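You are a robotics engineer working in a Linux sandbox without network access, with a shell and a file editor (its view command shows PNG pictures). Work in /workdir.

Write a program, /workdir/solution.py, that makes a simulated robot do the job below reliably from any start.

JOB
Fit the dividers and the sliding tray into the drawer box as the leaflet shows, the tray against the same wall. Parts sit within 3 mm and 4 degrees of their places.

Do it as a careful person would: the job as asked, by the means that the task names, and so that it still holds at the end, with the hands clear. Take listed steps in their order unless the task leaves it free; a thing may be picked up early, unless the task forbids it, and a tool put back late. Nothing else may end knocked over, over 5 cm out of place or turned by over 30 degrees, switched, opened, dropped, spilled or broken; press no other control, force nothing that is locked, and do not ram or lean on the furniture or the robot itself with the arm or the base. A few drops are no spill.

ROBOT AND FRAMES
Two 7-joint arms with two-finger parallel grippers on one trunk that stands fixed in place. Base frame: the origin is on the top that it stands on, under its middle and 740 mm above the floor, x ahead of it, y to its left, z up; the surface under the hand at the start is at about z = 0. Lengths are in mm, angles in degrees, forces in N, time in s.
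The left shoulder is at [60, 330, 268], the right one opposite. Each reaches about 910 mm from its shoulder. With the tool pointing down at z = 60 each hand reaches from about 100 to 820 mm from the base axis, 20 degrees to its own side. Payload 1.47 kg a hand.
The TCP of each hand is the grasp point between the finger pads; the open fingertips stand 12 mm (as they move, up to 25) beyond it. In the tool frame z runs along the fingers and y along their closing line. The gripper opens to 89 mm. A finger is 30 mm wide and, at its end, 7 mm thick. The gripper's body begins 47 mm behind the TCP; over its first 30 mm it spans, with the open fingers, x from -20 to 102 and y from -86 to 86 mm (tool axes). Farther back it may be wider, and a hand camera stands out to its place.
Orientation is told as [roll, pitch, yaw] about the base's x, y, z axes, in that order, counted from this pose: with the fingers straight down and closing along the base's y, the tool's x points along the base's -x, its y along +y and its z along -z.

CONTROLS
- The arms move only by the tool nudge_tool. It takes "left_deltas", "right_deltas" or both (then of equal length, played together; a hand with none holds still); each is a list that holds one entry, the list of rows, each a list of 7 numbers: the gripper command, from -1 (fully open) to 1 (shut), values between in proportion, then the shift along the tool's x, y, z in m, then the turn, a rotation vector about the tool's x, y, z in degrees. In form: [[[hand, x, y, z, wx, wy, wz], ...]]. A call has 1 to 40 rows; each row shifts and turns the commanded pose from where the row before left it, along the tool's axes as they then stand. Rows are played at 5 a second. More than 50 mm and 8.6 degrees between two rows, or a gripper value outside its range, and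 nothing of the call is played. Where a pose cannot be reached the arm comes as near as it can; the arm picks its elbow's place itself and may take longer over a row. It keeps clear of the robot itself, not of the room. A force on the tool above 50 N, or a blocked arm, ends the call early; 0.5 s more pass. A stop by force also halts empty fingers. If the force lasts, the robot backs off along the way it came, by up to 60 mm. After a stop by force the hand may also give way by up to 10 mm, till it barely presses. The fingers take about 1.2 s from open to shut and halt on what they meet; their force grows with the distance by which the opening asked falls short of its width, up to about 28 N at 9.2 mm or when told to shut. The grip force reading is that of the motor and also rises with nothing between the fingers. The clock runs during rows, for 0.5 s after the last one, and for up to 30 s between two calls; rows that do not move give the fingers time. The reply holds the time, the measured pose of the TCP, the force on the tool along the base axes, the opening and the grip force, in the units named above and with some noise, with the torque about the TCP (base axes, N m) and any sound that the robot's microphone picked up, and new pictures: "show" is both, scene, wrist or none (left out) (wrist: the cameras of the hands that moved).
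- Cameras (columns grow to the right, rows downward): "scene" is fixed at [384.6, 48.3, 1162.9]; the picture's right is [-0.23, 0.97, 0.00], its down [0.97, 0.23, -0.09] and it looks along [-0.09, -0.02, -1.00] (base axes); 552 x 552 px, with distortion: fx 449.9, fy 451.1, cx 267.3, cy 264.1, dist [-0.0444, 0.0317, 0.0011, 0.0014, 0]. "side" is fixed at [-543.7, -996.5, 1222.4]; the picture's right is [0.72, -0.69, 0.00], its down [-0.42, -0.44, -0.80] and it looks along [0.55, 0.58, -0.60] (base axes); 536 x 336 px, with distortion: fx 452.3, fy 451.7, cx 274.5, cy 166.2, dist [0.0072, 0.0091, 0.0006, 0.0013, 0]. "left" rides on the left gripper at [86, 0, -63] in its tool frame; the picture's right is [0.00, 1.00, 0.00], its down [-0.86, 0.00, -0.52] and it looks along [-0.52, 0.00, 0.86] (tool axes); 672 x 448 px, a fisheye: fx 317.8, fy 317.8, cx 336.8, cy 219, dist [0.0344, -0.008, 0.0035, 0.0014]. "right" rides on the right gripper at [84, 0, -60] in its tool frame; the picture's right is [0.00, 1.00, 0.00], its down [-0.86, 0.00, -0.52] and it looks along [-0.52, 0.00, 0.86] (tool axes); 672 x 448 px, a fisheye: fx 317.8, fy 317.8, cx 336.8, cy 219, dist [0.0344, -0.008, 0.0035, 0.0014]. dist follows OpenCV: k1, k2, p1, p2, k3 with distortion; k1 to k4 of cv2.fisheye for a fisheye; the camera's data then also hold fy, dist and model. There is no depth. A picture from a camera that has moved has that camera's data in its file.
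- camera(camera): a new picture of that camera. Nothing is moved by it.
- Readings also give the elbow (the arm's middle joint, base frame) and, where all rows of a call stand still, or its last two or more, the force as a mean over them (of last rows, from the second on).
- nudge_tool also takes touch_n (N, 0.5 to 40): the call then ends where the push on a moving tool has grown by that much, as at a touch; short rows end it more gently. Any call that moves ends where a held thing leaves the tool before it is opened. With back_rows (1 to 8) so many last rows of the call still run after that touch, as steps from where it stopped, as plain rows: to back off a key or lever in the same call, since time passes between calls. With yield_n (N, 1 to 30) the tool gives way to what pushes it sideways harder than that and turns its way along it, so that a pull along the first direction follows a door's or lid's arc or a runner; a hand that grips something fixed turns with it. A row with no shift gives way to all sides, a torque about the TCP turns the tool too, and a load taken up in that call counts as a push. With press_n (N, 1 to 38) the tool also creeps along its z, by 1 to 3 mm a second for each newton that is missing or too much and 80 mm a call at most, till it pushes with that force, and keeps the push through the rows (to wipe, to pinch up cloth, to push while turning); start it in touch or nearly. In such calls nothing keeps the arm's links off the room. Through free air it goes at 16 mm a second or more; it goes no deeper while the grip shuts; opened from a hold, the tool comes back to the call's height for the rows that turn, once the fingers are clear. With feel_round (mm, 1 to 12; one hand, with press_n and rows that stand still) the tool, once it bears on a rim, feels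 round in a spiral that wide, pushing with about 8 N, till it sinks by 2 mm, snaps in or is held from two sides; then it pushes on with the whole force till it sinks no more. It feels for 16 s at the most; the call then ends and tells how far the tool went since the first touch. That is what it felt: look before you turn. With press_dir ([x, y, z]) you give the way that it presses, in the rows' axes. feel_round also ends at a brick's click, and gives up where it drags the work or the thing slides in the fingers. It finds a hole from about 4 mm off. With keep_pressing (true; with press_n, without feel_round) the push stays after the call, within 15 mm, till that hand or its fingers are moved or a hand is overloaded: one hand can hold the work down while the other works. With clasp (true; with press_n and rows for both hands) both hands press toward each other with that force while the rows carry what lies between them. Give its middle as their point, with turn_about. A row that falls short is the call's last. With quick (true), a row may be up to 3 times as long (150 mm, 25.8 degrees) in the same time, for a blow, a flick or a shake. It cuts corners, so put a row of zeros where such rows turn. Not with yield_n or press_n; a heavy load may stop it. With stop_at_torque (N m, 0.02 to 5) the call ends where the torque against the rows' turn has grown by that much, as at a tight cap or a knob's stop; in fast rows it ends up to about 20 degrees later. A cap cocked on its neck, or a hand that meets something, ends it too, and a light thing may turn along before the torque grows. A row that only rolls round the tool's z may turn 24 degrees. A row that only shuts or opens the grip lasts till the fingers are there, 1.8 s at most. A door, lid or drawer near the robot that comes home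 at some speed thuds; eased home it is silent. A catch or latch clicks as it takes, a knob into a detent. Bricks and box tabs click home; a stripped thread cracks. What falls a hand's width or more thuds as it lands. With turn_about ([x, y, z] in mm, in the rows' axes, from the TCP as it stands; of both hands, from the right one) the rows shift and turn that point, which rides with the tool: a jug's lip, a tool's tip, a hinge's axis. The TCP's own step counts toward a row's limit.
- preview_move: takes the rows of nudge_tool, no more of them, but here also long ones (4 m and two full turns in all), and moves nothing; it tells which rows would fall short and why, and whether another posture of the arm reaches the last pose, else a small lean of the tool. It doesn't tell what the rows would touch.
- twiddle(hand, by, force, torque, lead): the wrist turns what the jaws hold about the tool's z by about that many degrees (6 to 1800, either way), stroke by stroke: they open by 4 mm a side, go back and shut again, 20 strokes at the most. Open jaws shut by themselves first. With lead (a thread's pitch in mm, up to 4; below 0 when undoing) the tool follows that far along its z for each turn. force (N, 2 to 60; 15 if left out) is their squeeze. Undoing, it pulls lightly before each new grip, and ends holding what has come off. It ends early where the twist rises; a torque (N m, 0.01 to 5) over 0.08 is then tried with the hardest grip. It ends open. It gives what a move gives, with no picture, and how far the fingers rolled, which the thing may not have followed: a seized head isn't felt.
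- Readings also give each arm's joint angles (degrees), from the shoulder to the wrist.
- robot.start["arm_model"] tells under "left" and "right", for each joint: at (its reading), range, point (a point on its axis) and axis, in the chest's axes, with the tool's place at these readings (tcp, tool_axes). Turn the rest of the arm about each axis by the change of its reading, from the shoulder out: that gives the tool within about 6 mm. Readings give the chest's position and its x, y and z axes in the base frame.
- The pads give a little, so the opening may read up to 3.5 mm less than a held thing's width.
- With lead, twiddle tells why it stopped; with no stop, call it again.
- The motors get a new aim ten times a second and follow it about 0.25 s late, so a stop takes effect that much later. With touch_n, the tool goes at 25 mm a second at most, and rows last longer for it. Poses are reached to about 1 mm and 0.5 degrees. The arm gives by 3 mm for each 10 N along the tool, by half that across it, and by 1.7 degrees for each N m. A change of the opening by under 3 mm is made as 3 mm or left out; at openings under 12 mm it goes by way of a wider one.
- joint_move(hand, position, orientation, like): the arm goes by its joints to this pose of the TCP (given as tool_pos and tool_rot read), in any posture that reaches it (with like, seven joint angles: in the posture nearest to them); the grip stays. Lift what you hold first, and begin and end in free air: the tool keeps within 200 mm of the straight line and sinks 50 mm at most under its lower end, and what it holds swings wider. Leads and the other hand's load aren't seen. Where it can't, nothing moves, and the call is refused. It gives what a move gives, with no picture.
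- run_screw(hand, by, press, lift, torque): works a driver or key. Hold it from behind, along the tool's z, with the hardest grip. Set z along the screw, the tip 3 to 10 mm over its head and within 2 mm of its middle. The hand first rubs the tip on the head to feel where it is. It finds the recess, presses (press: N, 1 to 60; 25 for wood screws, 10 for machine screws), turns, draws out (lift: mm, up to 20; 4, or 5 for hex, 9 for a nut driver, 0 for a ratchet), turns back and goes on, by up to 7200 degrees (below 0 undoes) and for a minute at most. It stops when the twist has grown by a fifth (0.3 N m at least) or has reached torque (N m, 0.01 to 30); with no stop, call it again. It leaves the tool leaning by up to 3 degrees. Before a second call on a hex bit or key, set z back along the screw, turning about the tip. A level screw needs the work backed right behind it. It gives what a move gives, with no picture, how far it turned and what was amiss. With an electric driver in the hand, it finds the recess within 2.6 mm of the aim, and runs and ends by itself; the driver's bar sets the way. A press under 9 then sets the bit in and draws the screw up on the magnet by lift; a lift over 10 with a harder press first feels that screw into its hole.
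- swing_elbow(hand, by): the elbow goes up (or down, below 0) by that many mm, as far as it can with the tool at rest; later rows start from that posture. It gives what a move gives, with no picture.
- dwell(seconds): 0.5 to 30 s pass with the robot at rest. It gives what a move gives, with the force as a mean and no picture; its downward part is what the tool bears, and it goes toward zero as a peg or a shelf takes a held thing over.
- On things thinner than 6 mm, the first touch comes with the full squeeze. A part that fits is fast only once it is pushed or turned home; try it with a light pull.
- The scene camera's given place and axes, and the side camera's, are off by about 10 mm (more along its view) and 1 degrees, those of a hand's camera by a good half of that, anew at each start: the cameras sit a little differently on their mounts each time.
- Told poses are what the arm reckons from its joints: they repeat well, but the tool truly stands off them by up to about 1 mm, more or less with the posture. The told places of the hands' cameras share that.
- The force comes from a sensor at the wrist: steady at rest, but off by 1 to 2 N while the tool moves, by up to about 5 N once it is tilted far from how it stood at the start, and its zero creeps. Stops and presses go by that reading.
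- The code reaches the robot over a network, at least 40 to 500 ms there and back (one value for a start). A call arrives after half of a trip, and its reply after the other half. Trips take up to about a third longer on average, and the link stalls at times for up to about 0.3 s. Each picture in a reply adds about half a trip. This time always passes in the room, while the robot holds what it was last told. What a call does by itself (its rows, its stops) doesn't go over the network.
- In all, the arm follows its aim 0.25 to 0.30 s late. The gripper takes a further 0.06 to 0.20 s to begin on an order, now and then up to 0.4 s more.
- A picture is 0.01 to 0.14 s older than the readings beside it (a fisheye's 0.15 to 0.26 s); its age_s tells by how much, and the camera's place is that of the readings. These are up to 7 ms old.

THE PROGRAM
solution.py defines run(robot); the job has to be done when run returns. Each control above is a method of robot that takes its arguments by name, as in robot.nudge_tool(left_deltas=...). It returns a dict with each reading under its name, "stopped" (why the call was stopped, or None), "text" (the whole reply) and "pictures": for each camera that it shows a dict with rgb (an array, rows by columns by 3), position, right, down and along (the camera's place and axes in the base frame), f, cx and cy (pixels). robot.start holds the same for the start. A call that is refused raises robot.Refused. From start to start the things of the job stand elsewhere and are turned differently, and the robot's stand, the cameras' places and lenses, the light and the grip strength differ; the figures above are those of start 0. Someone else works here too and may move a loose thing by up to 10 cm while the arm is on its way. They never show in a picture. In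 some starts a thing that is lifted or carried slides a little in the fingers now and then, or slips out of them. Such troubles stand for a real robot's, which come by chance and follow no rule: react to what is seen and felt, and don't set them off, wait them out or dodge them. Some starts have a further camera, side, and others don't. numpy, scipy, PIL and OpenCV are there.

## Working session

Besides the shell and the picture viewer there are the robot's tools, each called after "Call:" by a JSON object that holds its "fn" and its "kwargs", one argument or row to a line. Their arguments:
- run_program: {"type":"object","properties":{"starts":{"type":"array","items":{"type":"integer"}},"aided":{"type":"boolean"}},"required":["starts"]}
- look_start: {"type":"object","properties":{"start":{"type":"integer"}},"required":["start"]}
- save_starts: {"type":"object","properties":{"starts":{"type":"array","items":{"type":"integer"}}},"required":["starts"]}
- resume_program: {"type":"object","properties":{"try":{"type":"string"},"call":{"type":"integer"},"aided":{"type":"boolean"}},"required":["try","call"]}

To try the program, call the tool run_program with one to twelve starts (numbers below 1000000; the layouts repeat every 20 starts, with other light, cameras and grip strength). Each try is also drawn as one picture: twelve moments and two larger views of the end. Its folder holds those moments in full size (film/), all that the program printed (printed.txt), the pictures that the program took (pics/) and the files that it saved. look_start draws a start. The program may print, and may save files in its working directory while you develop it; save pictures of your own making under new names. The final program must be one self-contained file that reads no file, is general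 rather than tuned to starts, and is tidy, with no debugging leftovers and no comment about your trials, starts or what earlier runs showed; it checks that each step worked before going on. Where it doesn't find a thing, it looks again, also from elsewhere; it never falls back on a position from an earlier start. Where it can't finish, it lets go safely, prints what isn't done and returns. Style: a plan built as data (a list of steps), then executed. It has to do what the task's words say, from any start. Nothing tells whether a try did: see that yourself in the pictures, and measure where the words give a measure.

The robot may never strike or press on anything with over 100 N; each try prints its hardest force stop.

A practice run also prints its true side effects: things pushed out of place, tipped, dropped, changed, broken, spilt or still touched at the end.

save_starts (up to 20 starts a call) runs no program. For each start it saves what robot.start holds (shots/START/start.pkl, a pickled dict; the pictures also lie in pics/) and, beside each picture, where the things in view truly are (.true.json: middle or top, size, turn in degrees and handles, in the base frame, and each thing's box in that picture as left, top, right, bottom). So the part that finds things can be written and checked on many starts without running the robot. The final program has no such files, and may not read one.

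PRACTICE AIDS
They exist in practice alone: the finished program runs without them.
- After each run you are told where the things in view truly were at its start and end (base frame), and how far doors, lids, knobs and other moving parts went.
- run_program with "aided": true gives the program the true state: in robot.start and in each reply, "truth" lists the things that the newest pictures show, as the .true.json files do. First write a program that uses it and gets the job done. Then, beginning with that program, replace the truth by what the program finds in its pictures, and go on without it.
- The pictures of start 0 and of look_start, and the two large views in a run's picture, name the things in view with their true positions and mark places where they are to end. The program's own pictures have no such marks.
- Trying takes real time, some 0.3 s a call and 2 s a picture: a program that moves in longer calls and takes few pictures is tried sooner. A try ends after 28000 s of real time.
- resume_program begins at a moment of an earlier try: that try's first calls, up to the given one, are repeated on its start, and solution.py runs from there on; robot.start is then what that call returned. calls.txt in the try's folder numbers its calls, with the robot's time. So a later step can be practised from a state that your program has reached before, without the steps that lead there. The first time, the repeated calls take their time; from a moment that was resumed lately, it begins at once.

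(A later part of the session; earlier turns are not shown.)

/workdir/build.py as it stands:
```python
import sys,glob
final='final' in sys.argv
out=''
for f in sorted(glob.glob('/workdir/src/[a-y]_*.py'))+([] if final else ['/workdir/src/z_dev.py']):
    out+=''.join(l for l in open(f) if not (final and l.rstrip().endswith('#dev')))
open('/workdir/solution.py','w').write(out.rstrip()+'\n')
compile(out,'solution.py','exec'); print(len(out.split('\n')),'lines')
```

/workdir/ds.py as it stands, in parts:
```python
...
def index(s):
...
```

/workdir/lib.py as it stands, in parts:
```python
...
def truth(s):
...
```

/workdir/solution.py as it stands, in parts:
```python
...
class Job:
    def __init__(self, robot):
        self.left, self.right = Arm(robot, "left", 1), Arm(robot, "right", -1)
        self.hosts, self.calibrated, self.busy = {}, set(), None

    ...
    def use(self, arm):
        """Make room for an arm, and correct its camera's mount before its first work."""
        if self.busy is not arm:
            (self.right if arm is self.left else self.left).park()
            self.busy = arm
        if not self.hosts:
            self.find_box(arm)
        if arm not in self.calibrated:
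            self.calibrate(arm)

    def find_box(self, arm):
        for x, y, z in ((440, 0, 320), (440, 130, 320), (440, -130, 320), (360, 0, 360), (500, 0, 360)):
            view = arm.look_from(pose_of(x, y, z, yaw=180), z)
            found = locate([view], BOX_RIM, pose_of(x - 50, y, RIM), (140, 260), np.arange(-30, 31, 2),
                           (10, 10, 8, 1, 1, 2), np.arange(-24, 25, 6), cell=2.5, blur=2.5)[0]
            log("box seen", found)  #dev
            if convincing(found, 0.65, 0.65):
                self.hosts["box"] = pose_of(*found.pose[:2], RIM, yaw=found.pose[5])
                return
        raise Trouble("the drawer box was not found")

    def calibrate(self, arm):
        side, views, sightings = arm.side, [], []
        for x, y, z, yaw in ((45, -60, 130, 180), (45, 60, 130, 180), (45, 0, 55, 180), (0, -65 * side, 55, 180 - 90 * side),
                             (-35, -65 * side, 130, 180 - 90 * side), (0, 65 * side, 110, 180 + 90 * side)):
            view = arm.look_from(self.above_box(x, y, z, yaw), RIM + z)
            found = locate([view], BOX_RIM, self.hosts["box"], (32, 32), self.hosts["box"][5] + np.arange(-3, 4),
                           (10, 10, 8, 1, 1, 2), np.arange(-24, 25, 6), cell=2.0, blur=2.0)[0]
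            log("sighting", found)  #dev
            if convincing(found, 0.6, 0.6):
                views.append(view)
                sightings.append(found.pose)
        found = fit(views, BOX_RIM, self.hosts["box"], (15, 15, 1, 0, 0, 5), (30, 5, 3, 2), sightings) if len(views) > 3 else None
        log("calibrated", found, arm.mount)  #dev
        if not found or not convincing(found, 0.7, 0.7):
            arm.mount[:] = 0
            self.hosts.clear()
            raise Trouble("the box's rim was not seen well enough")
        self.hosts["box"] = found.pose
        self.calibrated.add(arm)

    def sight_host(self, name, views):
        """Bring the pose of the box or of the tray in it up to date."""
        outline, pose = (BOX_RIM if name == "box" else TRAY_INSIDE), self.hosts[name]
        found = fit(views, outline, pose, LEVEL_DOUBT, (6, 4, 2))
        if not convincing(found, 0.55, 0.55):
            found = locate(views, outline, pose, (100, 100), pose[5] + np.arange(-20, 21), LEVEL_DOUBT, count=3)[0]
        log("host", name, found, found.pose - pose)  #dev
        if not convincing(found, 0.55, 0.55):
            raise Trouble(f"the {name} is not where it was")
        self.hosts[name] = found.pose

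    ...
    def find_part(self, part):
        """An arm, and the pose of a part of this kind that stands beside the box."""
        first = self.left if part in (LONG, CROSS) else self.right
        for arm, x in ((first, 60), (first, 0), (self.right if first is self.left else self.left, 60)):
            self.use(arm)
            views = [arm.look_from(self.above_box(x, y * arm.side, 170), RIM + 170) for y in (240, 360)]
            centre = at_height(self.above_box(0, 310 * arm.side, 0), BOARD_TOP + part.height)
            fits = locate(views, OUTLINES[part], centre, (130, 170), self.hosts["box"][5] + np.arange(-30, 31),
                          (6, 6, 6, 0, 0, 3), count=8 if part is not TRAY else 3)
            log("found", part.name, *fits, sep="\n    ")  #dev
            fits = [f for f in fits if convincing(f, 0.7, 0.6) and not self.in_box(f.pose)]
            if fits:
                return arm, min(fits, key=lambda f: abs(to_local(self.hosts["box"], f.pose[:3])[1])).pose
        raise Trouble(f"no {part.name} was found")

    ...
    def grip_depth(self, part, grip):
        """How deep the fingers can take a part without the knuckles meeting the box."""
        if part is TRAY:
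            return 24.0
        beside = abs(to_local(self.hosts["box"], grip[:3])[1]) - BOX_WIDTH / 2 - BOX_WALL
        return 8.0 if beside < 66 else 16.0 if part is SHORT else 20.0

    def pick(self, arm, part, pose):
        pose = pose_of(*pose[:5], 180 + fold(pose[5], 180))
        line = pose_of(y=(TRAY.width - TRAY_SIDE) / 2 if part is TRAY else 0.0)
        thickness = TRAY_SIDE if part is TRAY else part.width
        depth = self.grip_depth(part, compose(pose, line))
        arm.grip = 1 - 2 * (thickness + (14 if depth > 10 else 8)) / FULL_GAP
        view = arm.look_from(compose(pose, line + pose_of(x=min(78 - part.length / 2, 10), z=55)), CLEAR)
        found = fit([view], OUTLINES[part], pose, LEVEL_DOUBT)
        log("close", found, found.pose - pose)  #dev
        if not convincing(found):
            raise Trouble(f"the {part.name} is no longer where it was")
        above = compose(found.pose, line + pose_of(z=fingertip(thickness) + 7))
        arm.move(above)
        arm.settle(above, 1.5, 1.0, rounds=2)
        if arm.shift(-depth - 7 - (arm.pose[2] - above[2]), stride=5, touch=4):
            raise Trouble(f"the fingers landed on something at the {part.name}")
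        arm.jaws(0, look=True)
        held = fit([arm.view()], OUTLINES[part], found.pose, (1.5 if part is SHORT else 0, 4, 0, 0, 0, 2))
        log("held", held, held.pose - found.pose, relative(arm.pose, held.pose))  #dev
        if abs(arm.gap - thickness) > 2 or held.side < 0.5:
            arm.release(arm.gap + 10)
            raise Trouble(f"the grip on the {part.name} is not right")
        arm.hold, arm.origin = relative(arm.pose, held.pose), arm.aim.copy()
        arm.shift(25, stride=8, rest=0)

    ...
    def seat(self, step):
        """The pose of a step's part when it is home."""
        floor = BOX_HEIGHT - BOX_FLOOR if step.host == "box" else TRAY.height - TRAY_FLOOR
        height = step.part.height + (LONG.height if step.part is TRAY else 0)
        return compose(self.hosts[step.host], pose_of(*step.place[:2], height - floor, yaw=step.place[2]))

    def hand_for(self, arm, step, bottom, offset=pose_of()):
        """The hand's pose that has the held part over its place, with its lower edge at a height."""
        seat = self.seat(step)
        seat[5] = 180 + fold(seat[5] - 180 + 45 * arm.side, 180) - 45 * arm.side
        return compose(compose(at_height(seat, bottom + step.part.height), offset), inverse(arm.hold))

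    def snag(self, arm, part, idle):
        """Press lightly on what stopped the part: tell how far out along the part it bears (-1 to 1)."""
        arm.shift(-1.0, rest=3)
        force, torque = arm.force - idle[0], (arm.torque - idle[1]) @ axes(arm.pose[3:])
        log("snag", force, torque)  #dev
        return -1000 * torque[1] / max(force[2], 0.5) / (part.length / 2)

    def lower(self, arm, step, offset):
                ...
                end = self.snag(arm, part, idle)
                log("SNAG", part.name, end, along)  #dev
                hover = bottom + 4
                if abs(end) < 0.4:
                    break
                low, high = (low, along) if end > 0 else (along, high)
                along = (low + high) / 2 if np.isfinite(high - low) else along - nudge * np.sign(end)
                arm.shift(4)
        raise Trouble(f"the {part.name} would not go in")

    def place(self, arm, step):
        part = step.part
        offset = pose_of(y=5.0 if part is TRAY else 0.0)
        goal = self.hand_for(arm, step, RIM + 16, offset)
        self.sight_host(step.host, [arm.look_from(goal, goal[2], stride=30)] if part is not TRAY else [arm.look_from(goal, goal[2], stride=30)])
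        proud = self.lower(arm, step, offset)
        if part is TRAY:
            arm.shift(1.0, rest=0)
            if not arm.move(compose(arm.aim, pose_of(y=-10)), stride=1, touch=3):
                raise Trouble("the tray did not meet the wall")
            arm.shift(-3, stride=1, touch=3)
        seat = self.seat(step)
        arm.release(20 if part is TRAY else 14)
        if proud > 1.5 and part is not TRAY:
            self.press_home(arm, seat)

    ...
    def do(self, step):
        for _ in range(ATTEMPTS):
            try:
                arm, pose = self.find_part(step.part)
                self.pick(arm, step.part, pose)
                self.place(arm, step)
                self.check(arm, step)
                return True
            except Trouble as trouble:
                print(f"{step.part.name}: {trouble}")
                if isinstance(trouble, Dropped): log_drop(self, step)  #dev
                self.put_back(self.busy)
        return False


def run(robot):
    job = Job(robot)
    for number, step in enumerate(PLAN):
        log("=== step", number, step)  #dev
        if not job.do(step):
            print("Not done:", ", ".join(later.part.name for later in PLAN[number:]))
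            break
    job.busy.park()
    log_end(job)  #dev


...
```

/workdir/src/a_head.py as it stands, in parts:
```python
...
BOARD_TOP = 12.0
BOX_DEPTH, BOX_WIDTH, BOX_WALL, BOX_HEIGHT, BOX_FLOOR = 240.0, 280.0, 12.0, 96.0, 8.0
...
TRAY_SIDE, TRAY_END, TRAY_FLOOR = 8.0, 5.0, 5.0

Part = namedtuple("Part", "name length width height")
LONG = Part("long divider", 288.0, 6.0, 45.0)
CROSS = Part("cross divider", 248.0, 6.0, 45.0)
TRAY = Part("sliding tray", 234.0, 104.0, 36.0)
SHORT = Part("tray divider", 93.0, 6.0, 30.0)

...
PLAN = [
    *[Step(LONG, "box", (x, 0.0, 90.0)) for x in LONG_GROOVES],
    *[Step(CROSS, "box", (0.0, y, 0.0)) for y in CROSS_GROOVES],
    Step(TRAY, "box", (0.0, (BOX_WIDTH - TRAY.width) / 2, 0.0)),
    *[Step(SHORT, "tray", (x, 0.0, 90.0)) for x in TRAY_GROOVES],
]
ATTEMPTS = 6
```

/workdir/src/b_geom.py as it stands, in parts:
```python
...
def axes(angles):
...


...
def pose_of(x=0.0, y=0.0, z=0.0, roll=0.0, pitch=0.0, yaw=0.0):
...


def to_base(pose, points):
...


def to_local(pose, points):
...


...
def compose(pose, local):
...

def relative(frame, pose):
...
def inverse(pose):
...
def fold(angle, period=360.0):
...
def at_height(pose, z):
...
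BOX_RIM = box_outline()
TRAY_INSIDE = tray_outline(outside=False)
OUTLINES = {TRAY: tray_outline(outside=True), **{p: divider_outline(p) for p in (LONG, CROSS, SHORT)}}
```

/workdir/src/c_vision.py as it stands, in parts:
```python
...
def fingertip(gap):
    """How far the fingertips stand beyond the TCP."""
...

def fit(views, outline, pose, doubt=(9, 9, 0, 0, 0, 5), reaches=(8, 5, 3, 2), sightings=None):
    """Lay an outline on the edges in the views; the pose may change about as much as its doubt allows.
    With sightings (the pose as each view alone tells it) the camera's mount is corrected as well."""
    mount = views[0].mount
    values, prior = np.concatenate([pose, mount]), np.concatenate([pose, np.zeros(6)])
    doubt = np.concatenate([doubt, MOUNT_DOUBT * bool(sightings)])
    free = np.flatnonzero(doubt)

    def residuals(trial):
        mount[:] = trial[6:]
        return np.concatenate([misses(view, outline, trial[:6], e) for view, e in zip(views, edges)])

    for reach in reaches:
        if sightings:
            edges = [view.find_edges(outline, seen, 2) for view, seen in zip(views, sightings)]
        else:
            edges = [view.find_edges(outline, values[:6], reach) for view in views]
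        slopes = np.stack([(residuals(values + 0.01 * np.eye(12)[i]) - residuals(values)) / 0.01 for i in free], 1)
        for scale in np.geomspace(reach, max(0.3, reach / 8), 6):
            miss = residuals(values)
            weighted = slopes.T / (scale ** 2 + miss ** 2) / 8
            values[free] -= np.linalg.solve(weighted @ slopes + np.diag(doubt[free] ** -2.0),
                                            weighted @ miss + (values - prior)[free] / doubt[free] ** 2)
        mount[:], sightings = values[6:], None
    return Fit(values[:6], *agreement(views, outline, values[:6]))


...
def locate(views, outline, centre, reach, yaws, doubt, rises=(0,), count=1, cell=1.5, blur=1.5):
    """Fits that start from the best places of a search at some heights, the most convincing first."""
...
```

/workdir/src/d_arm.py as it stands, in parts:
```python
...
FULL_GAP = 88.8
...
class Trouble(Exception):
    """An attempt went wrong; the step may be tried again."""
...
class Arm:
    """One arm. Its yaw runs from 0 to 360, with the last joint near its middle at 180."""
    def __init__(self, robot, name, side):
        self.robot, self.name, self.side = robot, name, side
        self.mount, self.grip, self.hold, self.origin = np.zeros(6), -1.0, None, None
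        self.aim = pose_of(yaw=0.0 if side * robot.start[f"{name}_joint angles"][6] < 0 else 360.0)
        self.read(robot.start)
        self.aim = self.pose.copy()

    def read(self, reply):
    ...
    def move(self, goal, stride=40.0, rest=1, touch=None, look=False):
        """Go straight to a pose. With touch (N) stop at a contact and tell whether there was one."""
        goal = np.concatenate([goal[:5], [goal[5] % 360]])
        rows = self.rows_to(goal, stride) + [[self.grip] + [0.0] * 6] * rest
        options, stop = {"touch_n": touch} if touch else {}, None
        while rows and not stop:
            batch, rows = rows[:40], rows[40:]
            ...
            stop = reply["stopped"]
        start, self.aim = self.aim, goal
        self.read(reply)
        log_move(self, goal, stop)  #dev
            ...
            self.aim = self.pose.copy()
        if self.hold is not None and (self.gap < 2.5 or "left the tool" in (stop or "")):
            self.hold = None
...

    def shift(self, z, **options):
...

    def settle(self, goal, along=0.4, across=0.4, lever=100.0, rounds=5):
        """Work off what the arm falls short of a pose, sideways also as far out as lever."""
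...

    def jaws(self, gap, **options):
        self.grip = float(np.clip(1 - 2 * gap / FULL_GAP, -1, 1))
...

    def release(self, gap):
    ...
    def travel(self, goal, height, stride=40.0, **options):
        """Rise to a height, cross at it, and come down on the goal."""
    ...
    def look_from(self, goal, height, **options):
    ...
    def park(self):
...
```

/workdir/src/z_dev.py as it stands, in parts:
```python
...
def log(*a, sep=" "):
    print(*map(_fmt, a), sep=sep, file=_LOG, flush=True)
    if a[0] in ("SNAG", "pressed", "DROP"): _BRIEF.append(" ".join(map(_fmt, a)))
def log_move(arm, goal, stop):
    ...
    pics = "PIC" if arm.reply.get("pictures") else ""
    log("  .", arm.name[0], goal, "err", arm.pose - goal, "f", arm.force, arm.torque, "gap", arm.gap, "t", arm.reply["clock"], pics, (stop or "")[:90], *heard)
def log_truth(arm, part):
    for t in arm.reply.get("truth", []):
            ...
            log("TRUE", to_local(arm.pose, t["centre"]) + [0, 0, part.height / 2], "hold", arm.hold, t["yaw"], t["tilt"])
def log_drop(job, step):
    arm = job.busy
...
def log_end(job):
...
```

View /workdir/start0/pics/000_scene.png

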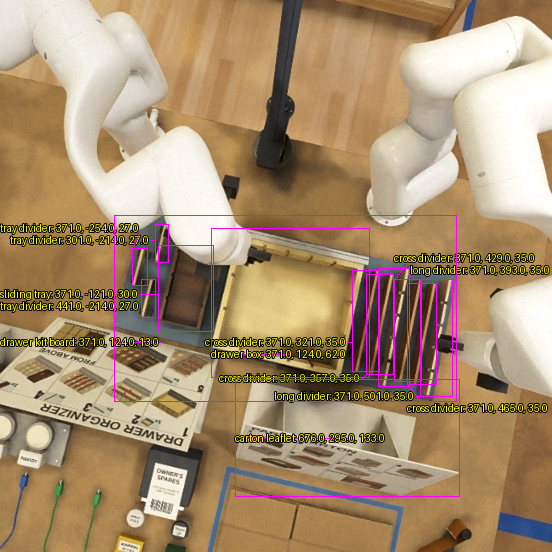

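```bash
cd /workdir && python3 - <<'EOF'
import re
p='src/a_head.py'; s=open(p).read()
s=s.replace('''Part = namedtuple("Part", "name length width height")
LONG = Part("long divider", 288.0, 6.0, 45.0)
CROSS = Part("cross divider", 248.0, 6.0, 45.0)
TRAY = Part("sliding tray", 234.0, 104.0, 36.0)
SHORT = Part("tray divider", 93.0, 6.0, 30.0)''','''Part = namedtuple("Part", "name length width height pale")
LONG = Part("long divider", 288.0, 6.0, 45.0, True)
CROSS = Part("cross divider", 248.0, 6.0, 45.0, False)
TRAY = Part("sliding tray", 234.0, 104.0, 36.0, False)
SHORT = Part("tray divider", 93.0, 6.0, 30.0, True)''')
open(p,'w').write(s)

p='src/c_vision.py'; s=open(p).read()
s=s.replace('''def fit(views, outline''','''def hue(views, outline, pose):
    """Green over red on the top that an outline bounds: lower for dark wood than for pale wood."""
    colours = np.concatenate([view.colours(to_base(pose, outline.points + 3 * outline.bright)) for view in views])
    return np.median((colours[:, 1] + 1) / (colours[:, 0] + 1)) if len(colours) else np.nan


def fit(views, outline''',1)
open(p,'w').write(s)

p='src/d_arm.py'; s=open(p).read()
a=s.index('        start, self.aim = self.aim, goal'); b=s.index('        if self.hold is not None and')
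s=s[:a]+'''        self.aim = goal
        self.read(reply)
        log_move(self, goal, stop)  #dev
        self.aim = goal + (self.pose - goal) * (1.0 if stop else 0.5)  # the robot's own aim creeps
        touched = bool(stop and touch) and "measured" not in stop
'''+s[b:]
a=s.index('    def settle('); b=s.index('    def jaws(')
s=s[:a]+'''    def settle(self, goal, along, across, lever=100.0, rounds=6):
        """Go to a pose and work off what the arm falls short, sideways also as far out as lever."""
        for _ in range(rounds):
            self.move(goal)
            miss = relative(self.pose, goal)
            if abs(miss[0]) <= along and abs(miss[1]) + lever * abs(np.radians(miss[5])) <= across:
                break

'''+s[b:]
s=s.replace('''self.mount, self.grip, self.hold, self.origin = np.zeros(6), -1.0, None, None''','''self.mount, self.pale_hue = np.zeros(6), None
        self.grip, self.hold, self.origin = -1.0, None, None''')
open(p,'w').write(s)
EOF
cat > src/e_job.py <<'EOF'

# ---------------------------------------------------------------- the job

RIM = BOARD_TOP + BOX_HEIGHT
CLEAR = RIM + 90.0
CAMERA_OUT = 82.0
LEVEL_DOUBT = (6, 6, 0, 0, 0, 3)


def convincing(found, side=0.7, end=0.45):
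    return found.side >= side and found.end >= end


class Job:
    def __init__(self, robot):
        self.left, self.right = Arm(robot, "left", 1), Arm(robot, "right", -1)
        self.hosts, self.busy = {}, None

    # -- finding things

    def above_box(self, x, y, z, yaw=180.0):
        return compose(self.hosts["box"], pose_of(x, y, z, yaw=yaw))

    def use(self, arm):
        """Make room for an arm, and correct its camera's mount before its first work."""
        if self.busy is not arm:
            (self.right if arm is self.left else self.left).park()
            self.busy = arm
        if "box" not in self.hosts:
            self.find_box(arm)
        if arm.pale_hue is None:
            self.calibrate(arm)

    def find_box(self, arm):
        for x, y, z in ((440, 0, 320), (440, 130, 320), (440, -130, 320), (360, 0, 360), (500, 0, 360)):
            view = arm.look_from(pose_of(x, y, z, yaw=180), z)
            found = locate([view], BOX_RIM, pose_of(x - 50, y, RIM), (140, 260), np.arange(-30, 31, 2),
                           (10, 10, 8, 1, 1, 2), np.arange(-24, 25, 6), cell=2.5, blur=2.5)[0]
            log("box seen", found)  #dev
            if convincing(found, 0.65, 0.65):
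                self.hosts["box"] = pose_of(*found.pose[:2], RIM, yaw=found.pose[5])
                return
        raise Trouble("the drawer box was not found")

    def calibrate(self, arm):
        side, views, sightings = arm.side, [], []
        for x, y, z, yaw in ((45, -60, 130, 180), (45, 60, 130, 180), (45, 0, 55, 180), (0, -65 * side, 55, 180 - 90 * side),
                             (-35, -65 * side, 130, 180 - 90 * side), (0, 65 * side, 110, 180 + 90 * side)):
            view = arm.look_from(self.above_box(x, y, z, yaw), RIM + z)
            found = locate([view], BOX_RIM, self.hosts["box"], (32, 32), self.hosts["box"][5] + np.arange(-3, 4),
                           (10, 10, 8, 1, 1, 2), np.arange(-24, 25, 6), cell=2.0, blur=2.0)[0]
            log("sighting", found)  #dev
            if convincing(found, 0.6, 0.6):
                views.append(view)
                sightings.append(found.pose)
        found = fit(views, BOX_RIM, self.hosts["box"], (15, 15, 1, 0, 0, 5), (30, 5, 3, 2), sightings) if len(views) > 3 else None
        log("calibrated", found, arm.mount)  #dev
        if not found or not convincing(found, 0.7, 0.7):
            arm.mount[:] = 0
            del self.hosts["box"]
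            raise Trouble("the box's rim was not seen well enough")
        self.hosts["box"], arm.pale_hue = at_height(found.pose, RIM), hue(views, BOX_RIM, found.pose)

    def sight_host(self, name, views):
        """Bring the pose of the box or of the tray in it up to date."""
        outline, pose = (BOX_RIM if name == "box" else TRAY_INSIDE), self.hosts[name]
        doubt = (6, 6, 1.5, 0, 0, 3)
        found = fit(views, outline, pose, doubt, (6, 4, 2))
        if not convincing(found, 0.55, 0.55):
            found = locate(views, outline, pose, (100, 100), pose[5] + np.arange(-20, 21), doubt, count=3)[0]
        log("host", name, found, found.pose - pose)  #dev
        if not convincing(found, 0.55, 0.55):
            raise Trouble(f"the {name} is not where it was")
        self.hosts[name] = at_height(found.pose, pose[2])

    def in_box(self, pose):
        return np.all(np.abs(to_local(self.hosts["box"], pose[:3])[:2]) < (BOX_DEPTH / 2, BOX_WIDTH / 2))

    def standing_parts(self, arm, views, part, centre):
        """The poses of the upright parts of a kind that the views show beside the box."""
        outline, poses = OUTLINES[part], []
        for found in locate(views, outline, centre, (130, 170), self.hosts["box"][5] + np.arange(-30, 31),
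                            (6, 6, 6, 0, 0, 3), count=3 if part is TRAY else 8):
            pale = hue(views, outline, found.pose) / arm.pale_hue
            twin = any(abs(y) < 4 and abs(x) < part.length for x, y, _ in (to_local(pose, found.pose[:3]) for pose in poses))
            log("   ", part.name, found, pale, twin)  #dev
            if convincing(found, 0.8, 0.2) and (pale > 0.86) == part.pale and not twin and not self.in_box(found.pose):
                poses.append(at_height(found.pose, centre[2]) if abs(found.pose[2] - centre[2]) < 6 else found.pose)
        return poses

    def find_part(self, part):
        """An arm, and the pose of a part of this kind that stands beside the box."""
        first = self.left if part in (LONG, CROSS) else self.right
        for arm, x in ((first, 60), (first, 0), (self.right if first is self.left else self.left, 60)):
            self.use(arm)
            views = [arm.look_from(self.above_box(x, y * arm.side, 170), RIM + 170) for y in (240, 360)]
            centre = at_height(self.above_box(0, 310 * arm.side, 0), BOARD_TOP + part.height)
            poses = self.standing_parts(arm, views, part, centre)
            if poses:
                return arm, min(poses, key=lambda pose: abs(to_local(self.hosts["box"], pose[:3])[1]))
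        raise Trouble(f"no {part.name} was found")

    # -- picking

    def grip_depth(self, part, grip):
        """How deep the fingers can take a part without the knuckles meeting the box."""
        if part is TRAY:
            return 24.0
        beside = abs(to_local(self.hosts["box"], grip[:3])[1]) - BOX_WIDTH / 2 - BOX_WALL
        return 9.0 if beside < 66 else 16.0 if part is SHORT else 20.0

    def pick(self, arm, part, pose):
        pose = pose_of(*pose[:5], 180 + fold(pose[5], 180))
        line = pose_of(y=(TRAY.width - TRAY_SIDE) / 2 if part is TRAY else 0.0)
        thickness = TRAY_SIDE if part is TRAY else part.width
        depth = self.grip_depth(part, compose(pose, line))
        arm.grip = 1 - 2 * (thickness + (14 if depth > 10 else 8)) / FULL_GAP
        view = arm.look_from(compose(pose, line + pose_of(x=min(CAMERA_OUT - part.length / 2, 10), z=55)), CLEAR)
        found = fit([view], OUTLINES[part], pose, LEVEL_DOUBT)
        log("close", found, found.pose - pose)  #dev
        if not convincing(found):
            raise Trouble(f"the {part.name} is no longer where it was")
        above = compose(found.pose, line + pose_of(z=fingertip(thickness) + 7))
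        arm.settle(above, 1.5, 1.0, rounds=3)
        if arm.shift(above[2] - 7 - depth - arm.pose[2], stride=5, touch=4):
            raise Trouble(f"the fingers landed on something at the {part.name}")
        arm.jaws(0, look=True)
        held = fit([arm.view()], OUTLINES[part], found.pose, (1.5 if part is SHORT else 0, 4, 0, 0, 0, 2))
        log("held", held, held.pose - found.pose, relative(arm.pose, held.pose))  #dev
        if abs(arm.gap - thickness) > 2 or held.side < 0.5:
            arm.release(arm.gap + 10)
            raise Trouble(f"the grip on the {part.name} is not right")
        arm.hold, arm.origin = relative(arm.pose, held.pose), arm.aim.copy()
        arm.shift(25, stride=8, rest=0)

    # -- fitting

    def seat(self, step):
        """The pose of a step's part when it is home."""
        floor = BOX_HEIGHT - BOX_FLOOR if step.host == "box" else TRAY.height - TRAY_FLOOR
        height = step.part.height + (LONG.height if step.part is TRAY else 0)
        return compose(self.hosts[step.host], pose_of(*step.place[:2], height - floor, yaw=step.place[2]))

    def hand_for(self, arm, step, bottom, offset):
        """The hand's pose that has the held part over its place, with its lower edge at a height."""
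        seat = self.seat(step)
        seat[5] = 180 + fold(seat[5] - 180 + 45 * arm.side, 180) - 45 * arm.side
        return compose(compose(at_height(seat, bottom + step.part.height), offset), inverse(arm.hold))

    def snag(self, arm, part, idle):
        """Press lightly on what stopped the part: tell how far out along the part it bears (-1 to 1)."""
        arm.shift(-1.0, rest=3)
        force, torque = arm.force - idle[0], (arm.torque - idle[1]) @ axes(arm.pose[3:])
        log("snag", force, torque)  #dev
        return -1000 * torque[1] / max(force[2], 0.5) / (part.length / 2)

    def enter(self, arm, step, offset):
        """Let the held part down past the rim; where an end catches on it, move that end off it."""
        part, rim = step.part, self.hosts[step.host][2]
        floor, hover = self.seat(step)[2] - part.height, rim + 14
        nudge, slack = (2.0, 1.0) if part is TRAY else (0.7, 0.25) if part is SHORT else (1.1, 0.35)
        for across in (0.0, 1.5, -1.5):
            low, high, along = -np.inf, np.inf, 0.0
            for _ in range(5):
                goal = self.hand_for(arm, step, hover, offset + pose_of(along, across))
                arm.settle(goal, slack, 0.8, part.length / 2)
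                idle = arm.force, arm.torque
                log("offer", relative(goal, arm.pose), along, across)  #dev
                log_truth(self, arm, step)  #dev
                arm.shift(floor - 3 - hover, stride=4, touch=2.5)
                bottom = hover + arm.pose[2] - goal[2]
                log("bottom", bottom - floor)  #dev
                if bottom < rim - 5:
                    return bottom - floor
                along += relative(goal, arm.pose)[0]
                end = self.snag(arm, part, idle)
                log("SNAG", part.name, step.place, end, along, across, bottom - rim)  #dev
                hover = bottom + 4
                arm.shift(5)
                if abs(end) < 0.4:
                    break
                low, high = (low, along) if end > 0 else (along, high)
                along = (low + high) / 2 if np.isfinite(high - low) else along - nudge * np.sign(end)
        raise Trouble(f"the {part.name} would not go in")

    def place(self, arm, step):
        part = step.part
        offset = pose_of(y=5.0 if part is TRAY else 0.0)
        over_wall = self.hand_for(arm, step, RIM + 20, offset + pose_of(min(CAMERA_OUT - part.length / 2, 0)))
        self.sight_host(step.host, [arm.look_from(over_wall, over_wall[2], stride=30)])
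        proud = self.enter(arm, step, offset)
        if proud > 1.5:
            arm.shift(-proud - 1, stride=4, touch=7)
        if part is TRAY:
            arm.shift(1.0, rest=0)
            if not arm.move(compose(arm.aim, pose_of(y=-10)), stride=1, touch=3):
                raise Trouble("the tray did not meet the wall")
            arm.shift(-3, stride=1, touch=3)
        arm.release(20 if part is TRAY else 14)

    def press_home(self, arm, step):
        """Press on a divider's top with the shut fingers, and feel that it is there and down."""
        home = self.seat(step)[2] + fingertip(0)
        arm.move(at_height(arm.aim, max(arm.aim[2] + 24, home + 8)), rest=0)
        arm.jaws(0)
        touched = arm.move(at_height(arm.aim, home - 6), stride=4, touch=7)
        log("pressed", arm.pose[2] - home, touched)  #dev
        return touched and abs(arm.pose[2] - home) < 2.5

    def check_tray(self, arm, step):
        """Look from two sides whether the tray is in its place."""
        views = [arm.look_from(self.above_box(45, y, 105), RIM + 105) for y in (40, 130)]
        self.sight_host("box", views)
        seat = self.seat(step)
        found = fit(views, TRAY_INSIDE, seat, (5, 5, 3, 0, 0, 2))
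        self.hosts["tray"] = at_height(found.pose, seat[2])
        miss = relative(seat, found.pose)
        log("TRAY", found, miss)  #dev
        return convincing(found) and np.hypot(*miss[:2]) < 2.5

    def put_back(self, arm):
        if arm.hold is not None:
            arm.travel(arm.origin + pose_of(z=22), arm.origin[2] + RIM + 8, stride=30)
            arm.shift(-23, stride=4, touch=3)
            arm.release(arm.gap + 8)

    def do(self, step):
        for _ in range(ATTEMPTS):
            try:
                arm, pose = self.find_part(step.part)
                self.pick(arm, step.part, pose)
                self.place(arm, step)
                if not (self.check_tray if step.part is TRAY else self.press_home)(arm, step):
                    log("BAD", step)  #dev
                return True
            except Trouble as trouble:
                print(f"{step.part.name}: {trouble}")
                log("TROUBLE", str(trouble))  #dev
                if isinstance(trouble, Dropped): log_drop(self, step)  #dev
                self.put_back(self.busy)
        return False


def run(robot):
    job = Job(robot)
    for number, step in enumerate(PLAN):
        log("=== step", number, step)  #dev
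        if not job.do(step):
            print("Not done:", ", ".join(later.part.name for later in PLAN[number:]))
            break
    job.check_tray(job.busy, PLAN[6])  #dev
    job.busy.park()
    log_end(job)  #dev
EOF
python3 - <<'EOF'
p='/workdir/src/z_dev.py'; s=open(p).read()
a=s.index('def log_truth'); b=s.index('def log_drop')
s=s[:a]+'''def log_truth(job, arm, step):
    pass
'''+s[b:]
s=s.replace('if a[0] in ("SNAG", "pressed", "DROP")','if a[0] in ("DROP", "BAD")')
s=s.replace('''    log("  .", arm.name[0]''','''    if arm.reply.get("pictures") and arm.hold is not None:
        for t in arm.reply.get("truth", []):
            if "divider" in t["name"] or "tray" in t["name"] or "box" in t["name"]:
                if np.linalg.norm(np.array(t["centre"])[:2] - arm.pose[:2]) < 70 and t["centre"][2] > 105:
                    log("TRUE held", t["name"], to_local(arm.pose, t["centre"]), "hold", arm.hold, t["yaw"], t["tilt"])
                elif "box" in t["name"] or "sliding" in t["name"]:
                    log("TRUE host", t["name"], t["centre"], t["yaw"])
    log("  .", arm.name[0]''')
open(p,'w').write(s)
EOF
python3 build.py; cat runs/007_start21/pics/014_left.json | head -c 600; ls shots/0; python3 -c "
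import lib
for t in lib.truth(0): print(t)" | cut -c1-250
```

```text
712 lines
{"position": [376.0, 175.2, 281.4], "right": [1.0, 0.0054, 0.0003], "down": [0.0044, -0.8542, 0.5198], "along": [0.003, -0.5198, -0.8542], "f": 317.8, "cx": 336.8, "cy": 219.0, "fy": 317.8, "dist": [0.0344, -0.008, 0.0035, 0.0014], "model": "fisheye", "age_s": 0.164}pics
start.pkl
{'name': 'long divider', 'centre': [371.0, 393.0, 35.0], 'size': [288.0, 6.0, 45.0], 'yaw': 0.0, 'tilt': 0, 'foot_top_z': [12.0, 57.0], 'box': [268, -18, 308, 232]}
{'name': 'long divider', 'centre': [371.0, 501.0, 35.0], 'size': [288.0, 6.0, 45.0], 'yaw': 0.0, 'tilt': 0, 'foot_top_z': [12.0, 57.0], 'box': [368, -18, 408, 230]}
{'name': 'cross divider', 'centre': [371.0, 321.0, 35.0], 'size': [248.0, 6.0, 45.0], 'yaw': 0.0, 'tilt': 0, 'foot_top_z': [12.0, 57.0], 'box': [194, 4, 262, 218]}
{'name': 'cross divider', 'centre': [371.0, 357.0, 35.0], 'size': [248.0, 6.0, 45.0], 'yaw': 0.0, 'tilt': 0, 'foot_top_z': [12.0, 57.0], 'box': [231, 2, 284, 218]}
{'name': 'cross divider', 'centre': [371.0, 429.0, 35.0], 'size': [248.0, 6.0, 45.0], 'yaw': 0.0, 'tilt': 0, 'foot_top_z': [12.0, 57.0], 'box': [313, 1, 330, 218]}
{'name': 'cross divider', 'centre': [371.0, 465.0, 35.0], 'size': [248.0, 6.0, 45.0], 'yaw': 0.0, 'tilt': 0, 'foot_top_z': [12.0, 57.0], 'box': [348, 1, 364, 218]}
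{'name': 'sliding tray', 'centre': [371.0, -121.0, 30.0], 'size': [104.0, 234.0, 36.0], 'yaw': -90.0, 'tilt': 0, 'foot_top_z': [12.0, 48.0], 'box': [-39, 63, 42, 216]}
{'name': 'tray divider', 'centre': [301.0, -214.0, 27.0], 'size': [93.0, 6.0, 30.0], 'yaw': 0.0, 'tilt': 0, 'foot_top_z': [12.0, 42.0], 'box': [-35, 101, -12, 150]}
{'name': 'tray divider', 'centre': [441.0, -214.0, 27.0], 'size': [93.0, 6.0, 30.0], 'yaw': 0.0, 'tilt': 0, 'foot_top_z': [12.0, 42.0], 'box': [-19, 163, 9, 214]}
{'name': 'tray divider', 'centre': [371.0, -254.0, 27.0], 'size': [93.0, 6.0, 30.0], 'yaw': 0.0, 'tilt': 0, 'foot_top_z': [12.0, 42.0], 'box': [-38, 129, -9, 185]}
{'name': 'drawer box', 'centre': [371.0, 124.0, 62.0], 'size': [320.0, 283.0, 100.0], 'yaw': -90.0, 'tilt': 0, 'foot_top_z': [12.0, 112.0], 'box': [-39, -21, 240, 254]}
{'name': 'drawer kit board', 'centre': [371.0, 124.0, 13.0], 'size': [820.0, 320.0, 26.0], 'yaw': -90.0, 'tilt': 0, 'foot_top_z': [0.0, 26.0], 'box': [-39, -21, 432, 226]}
{'name': 'carton leaflet', 'centre': [676.0, 295.0, 133.0], 'size': [420.0, 193.0, 265.0], 'yaw': 90.0, 'tilt': 0, 'foot_top_z': [0.0, 265.0], 'box': [40, 240, 407, 431]}
```

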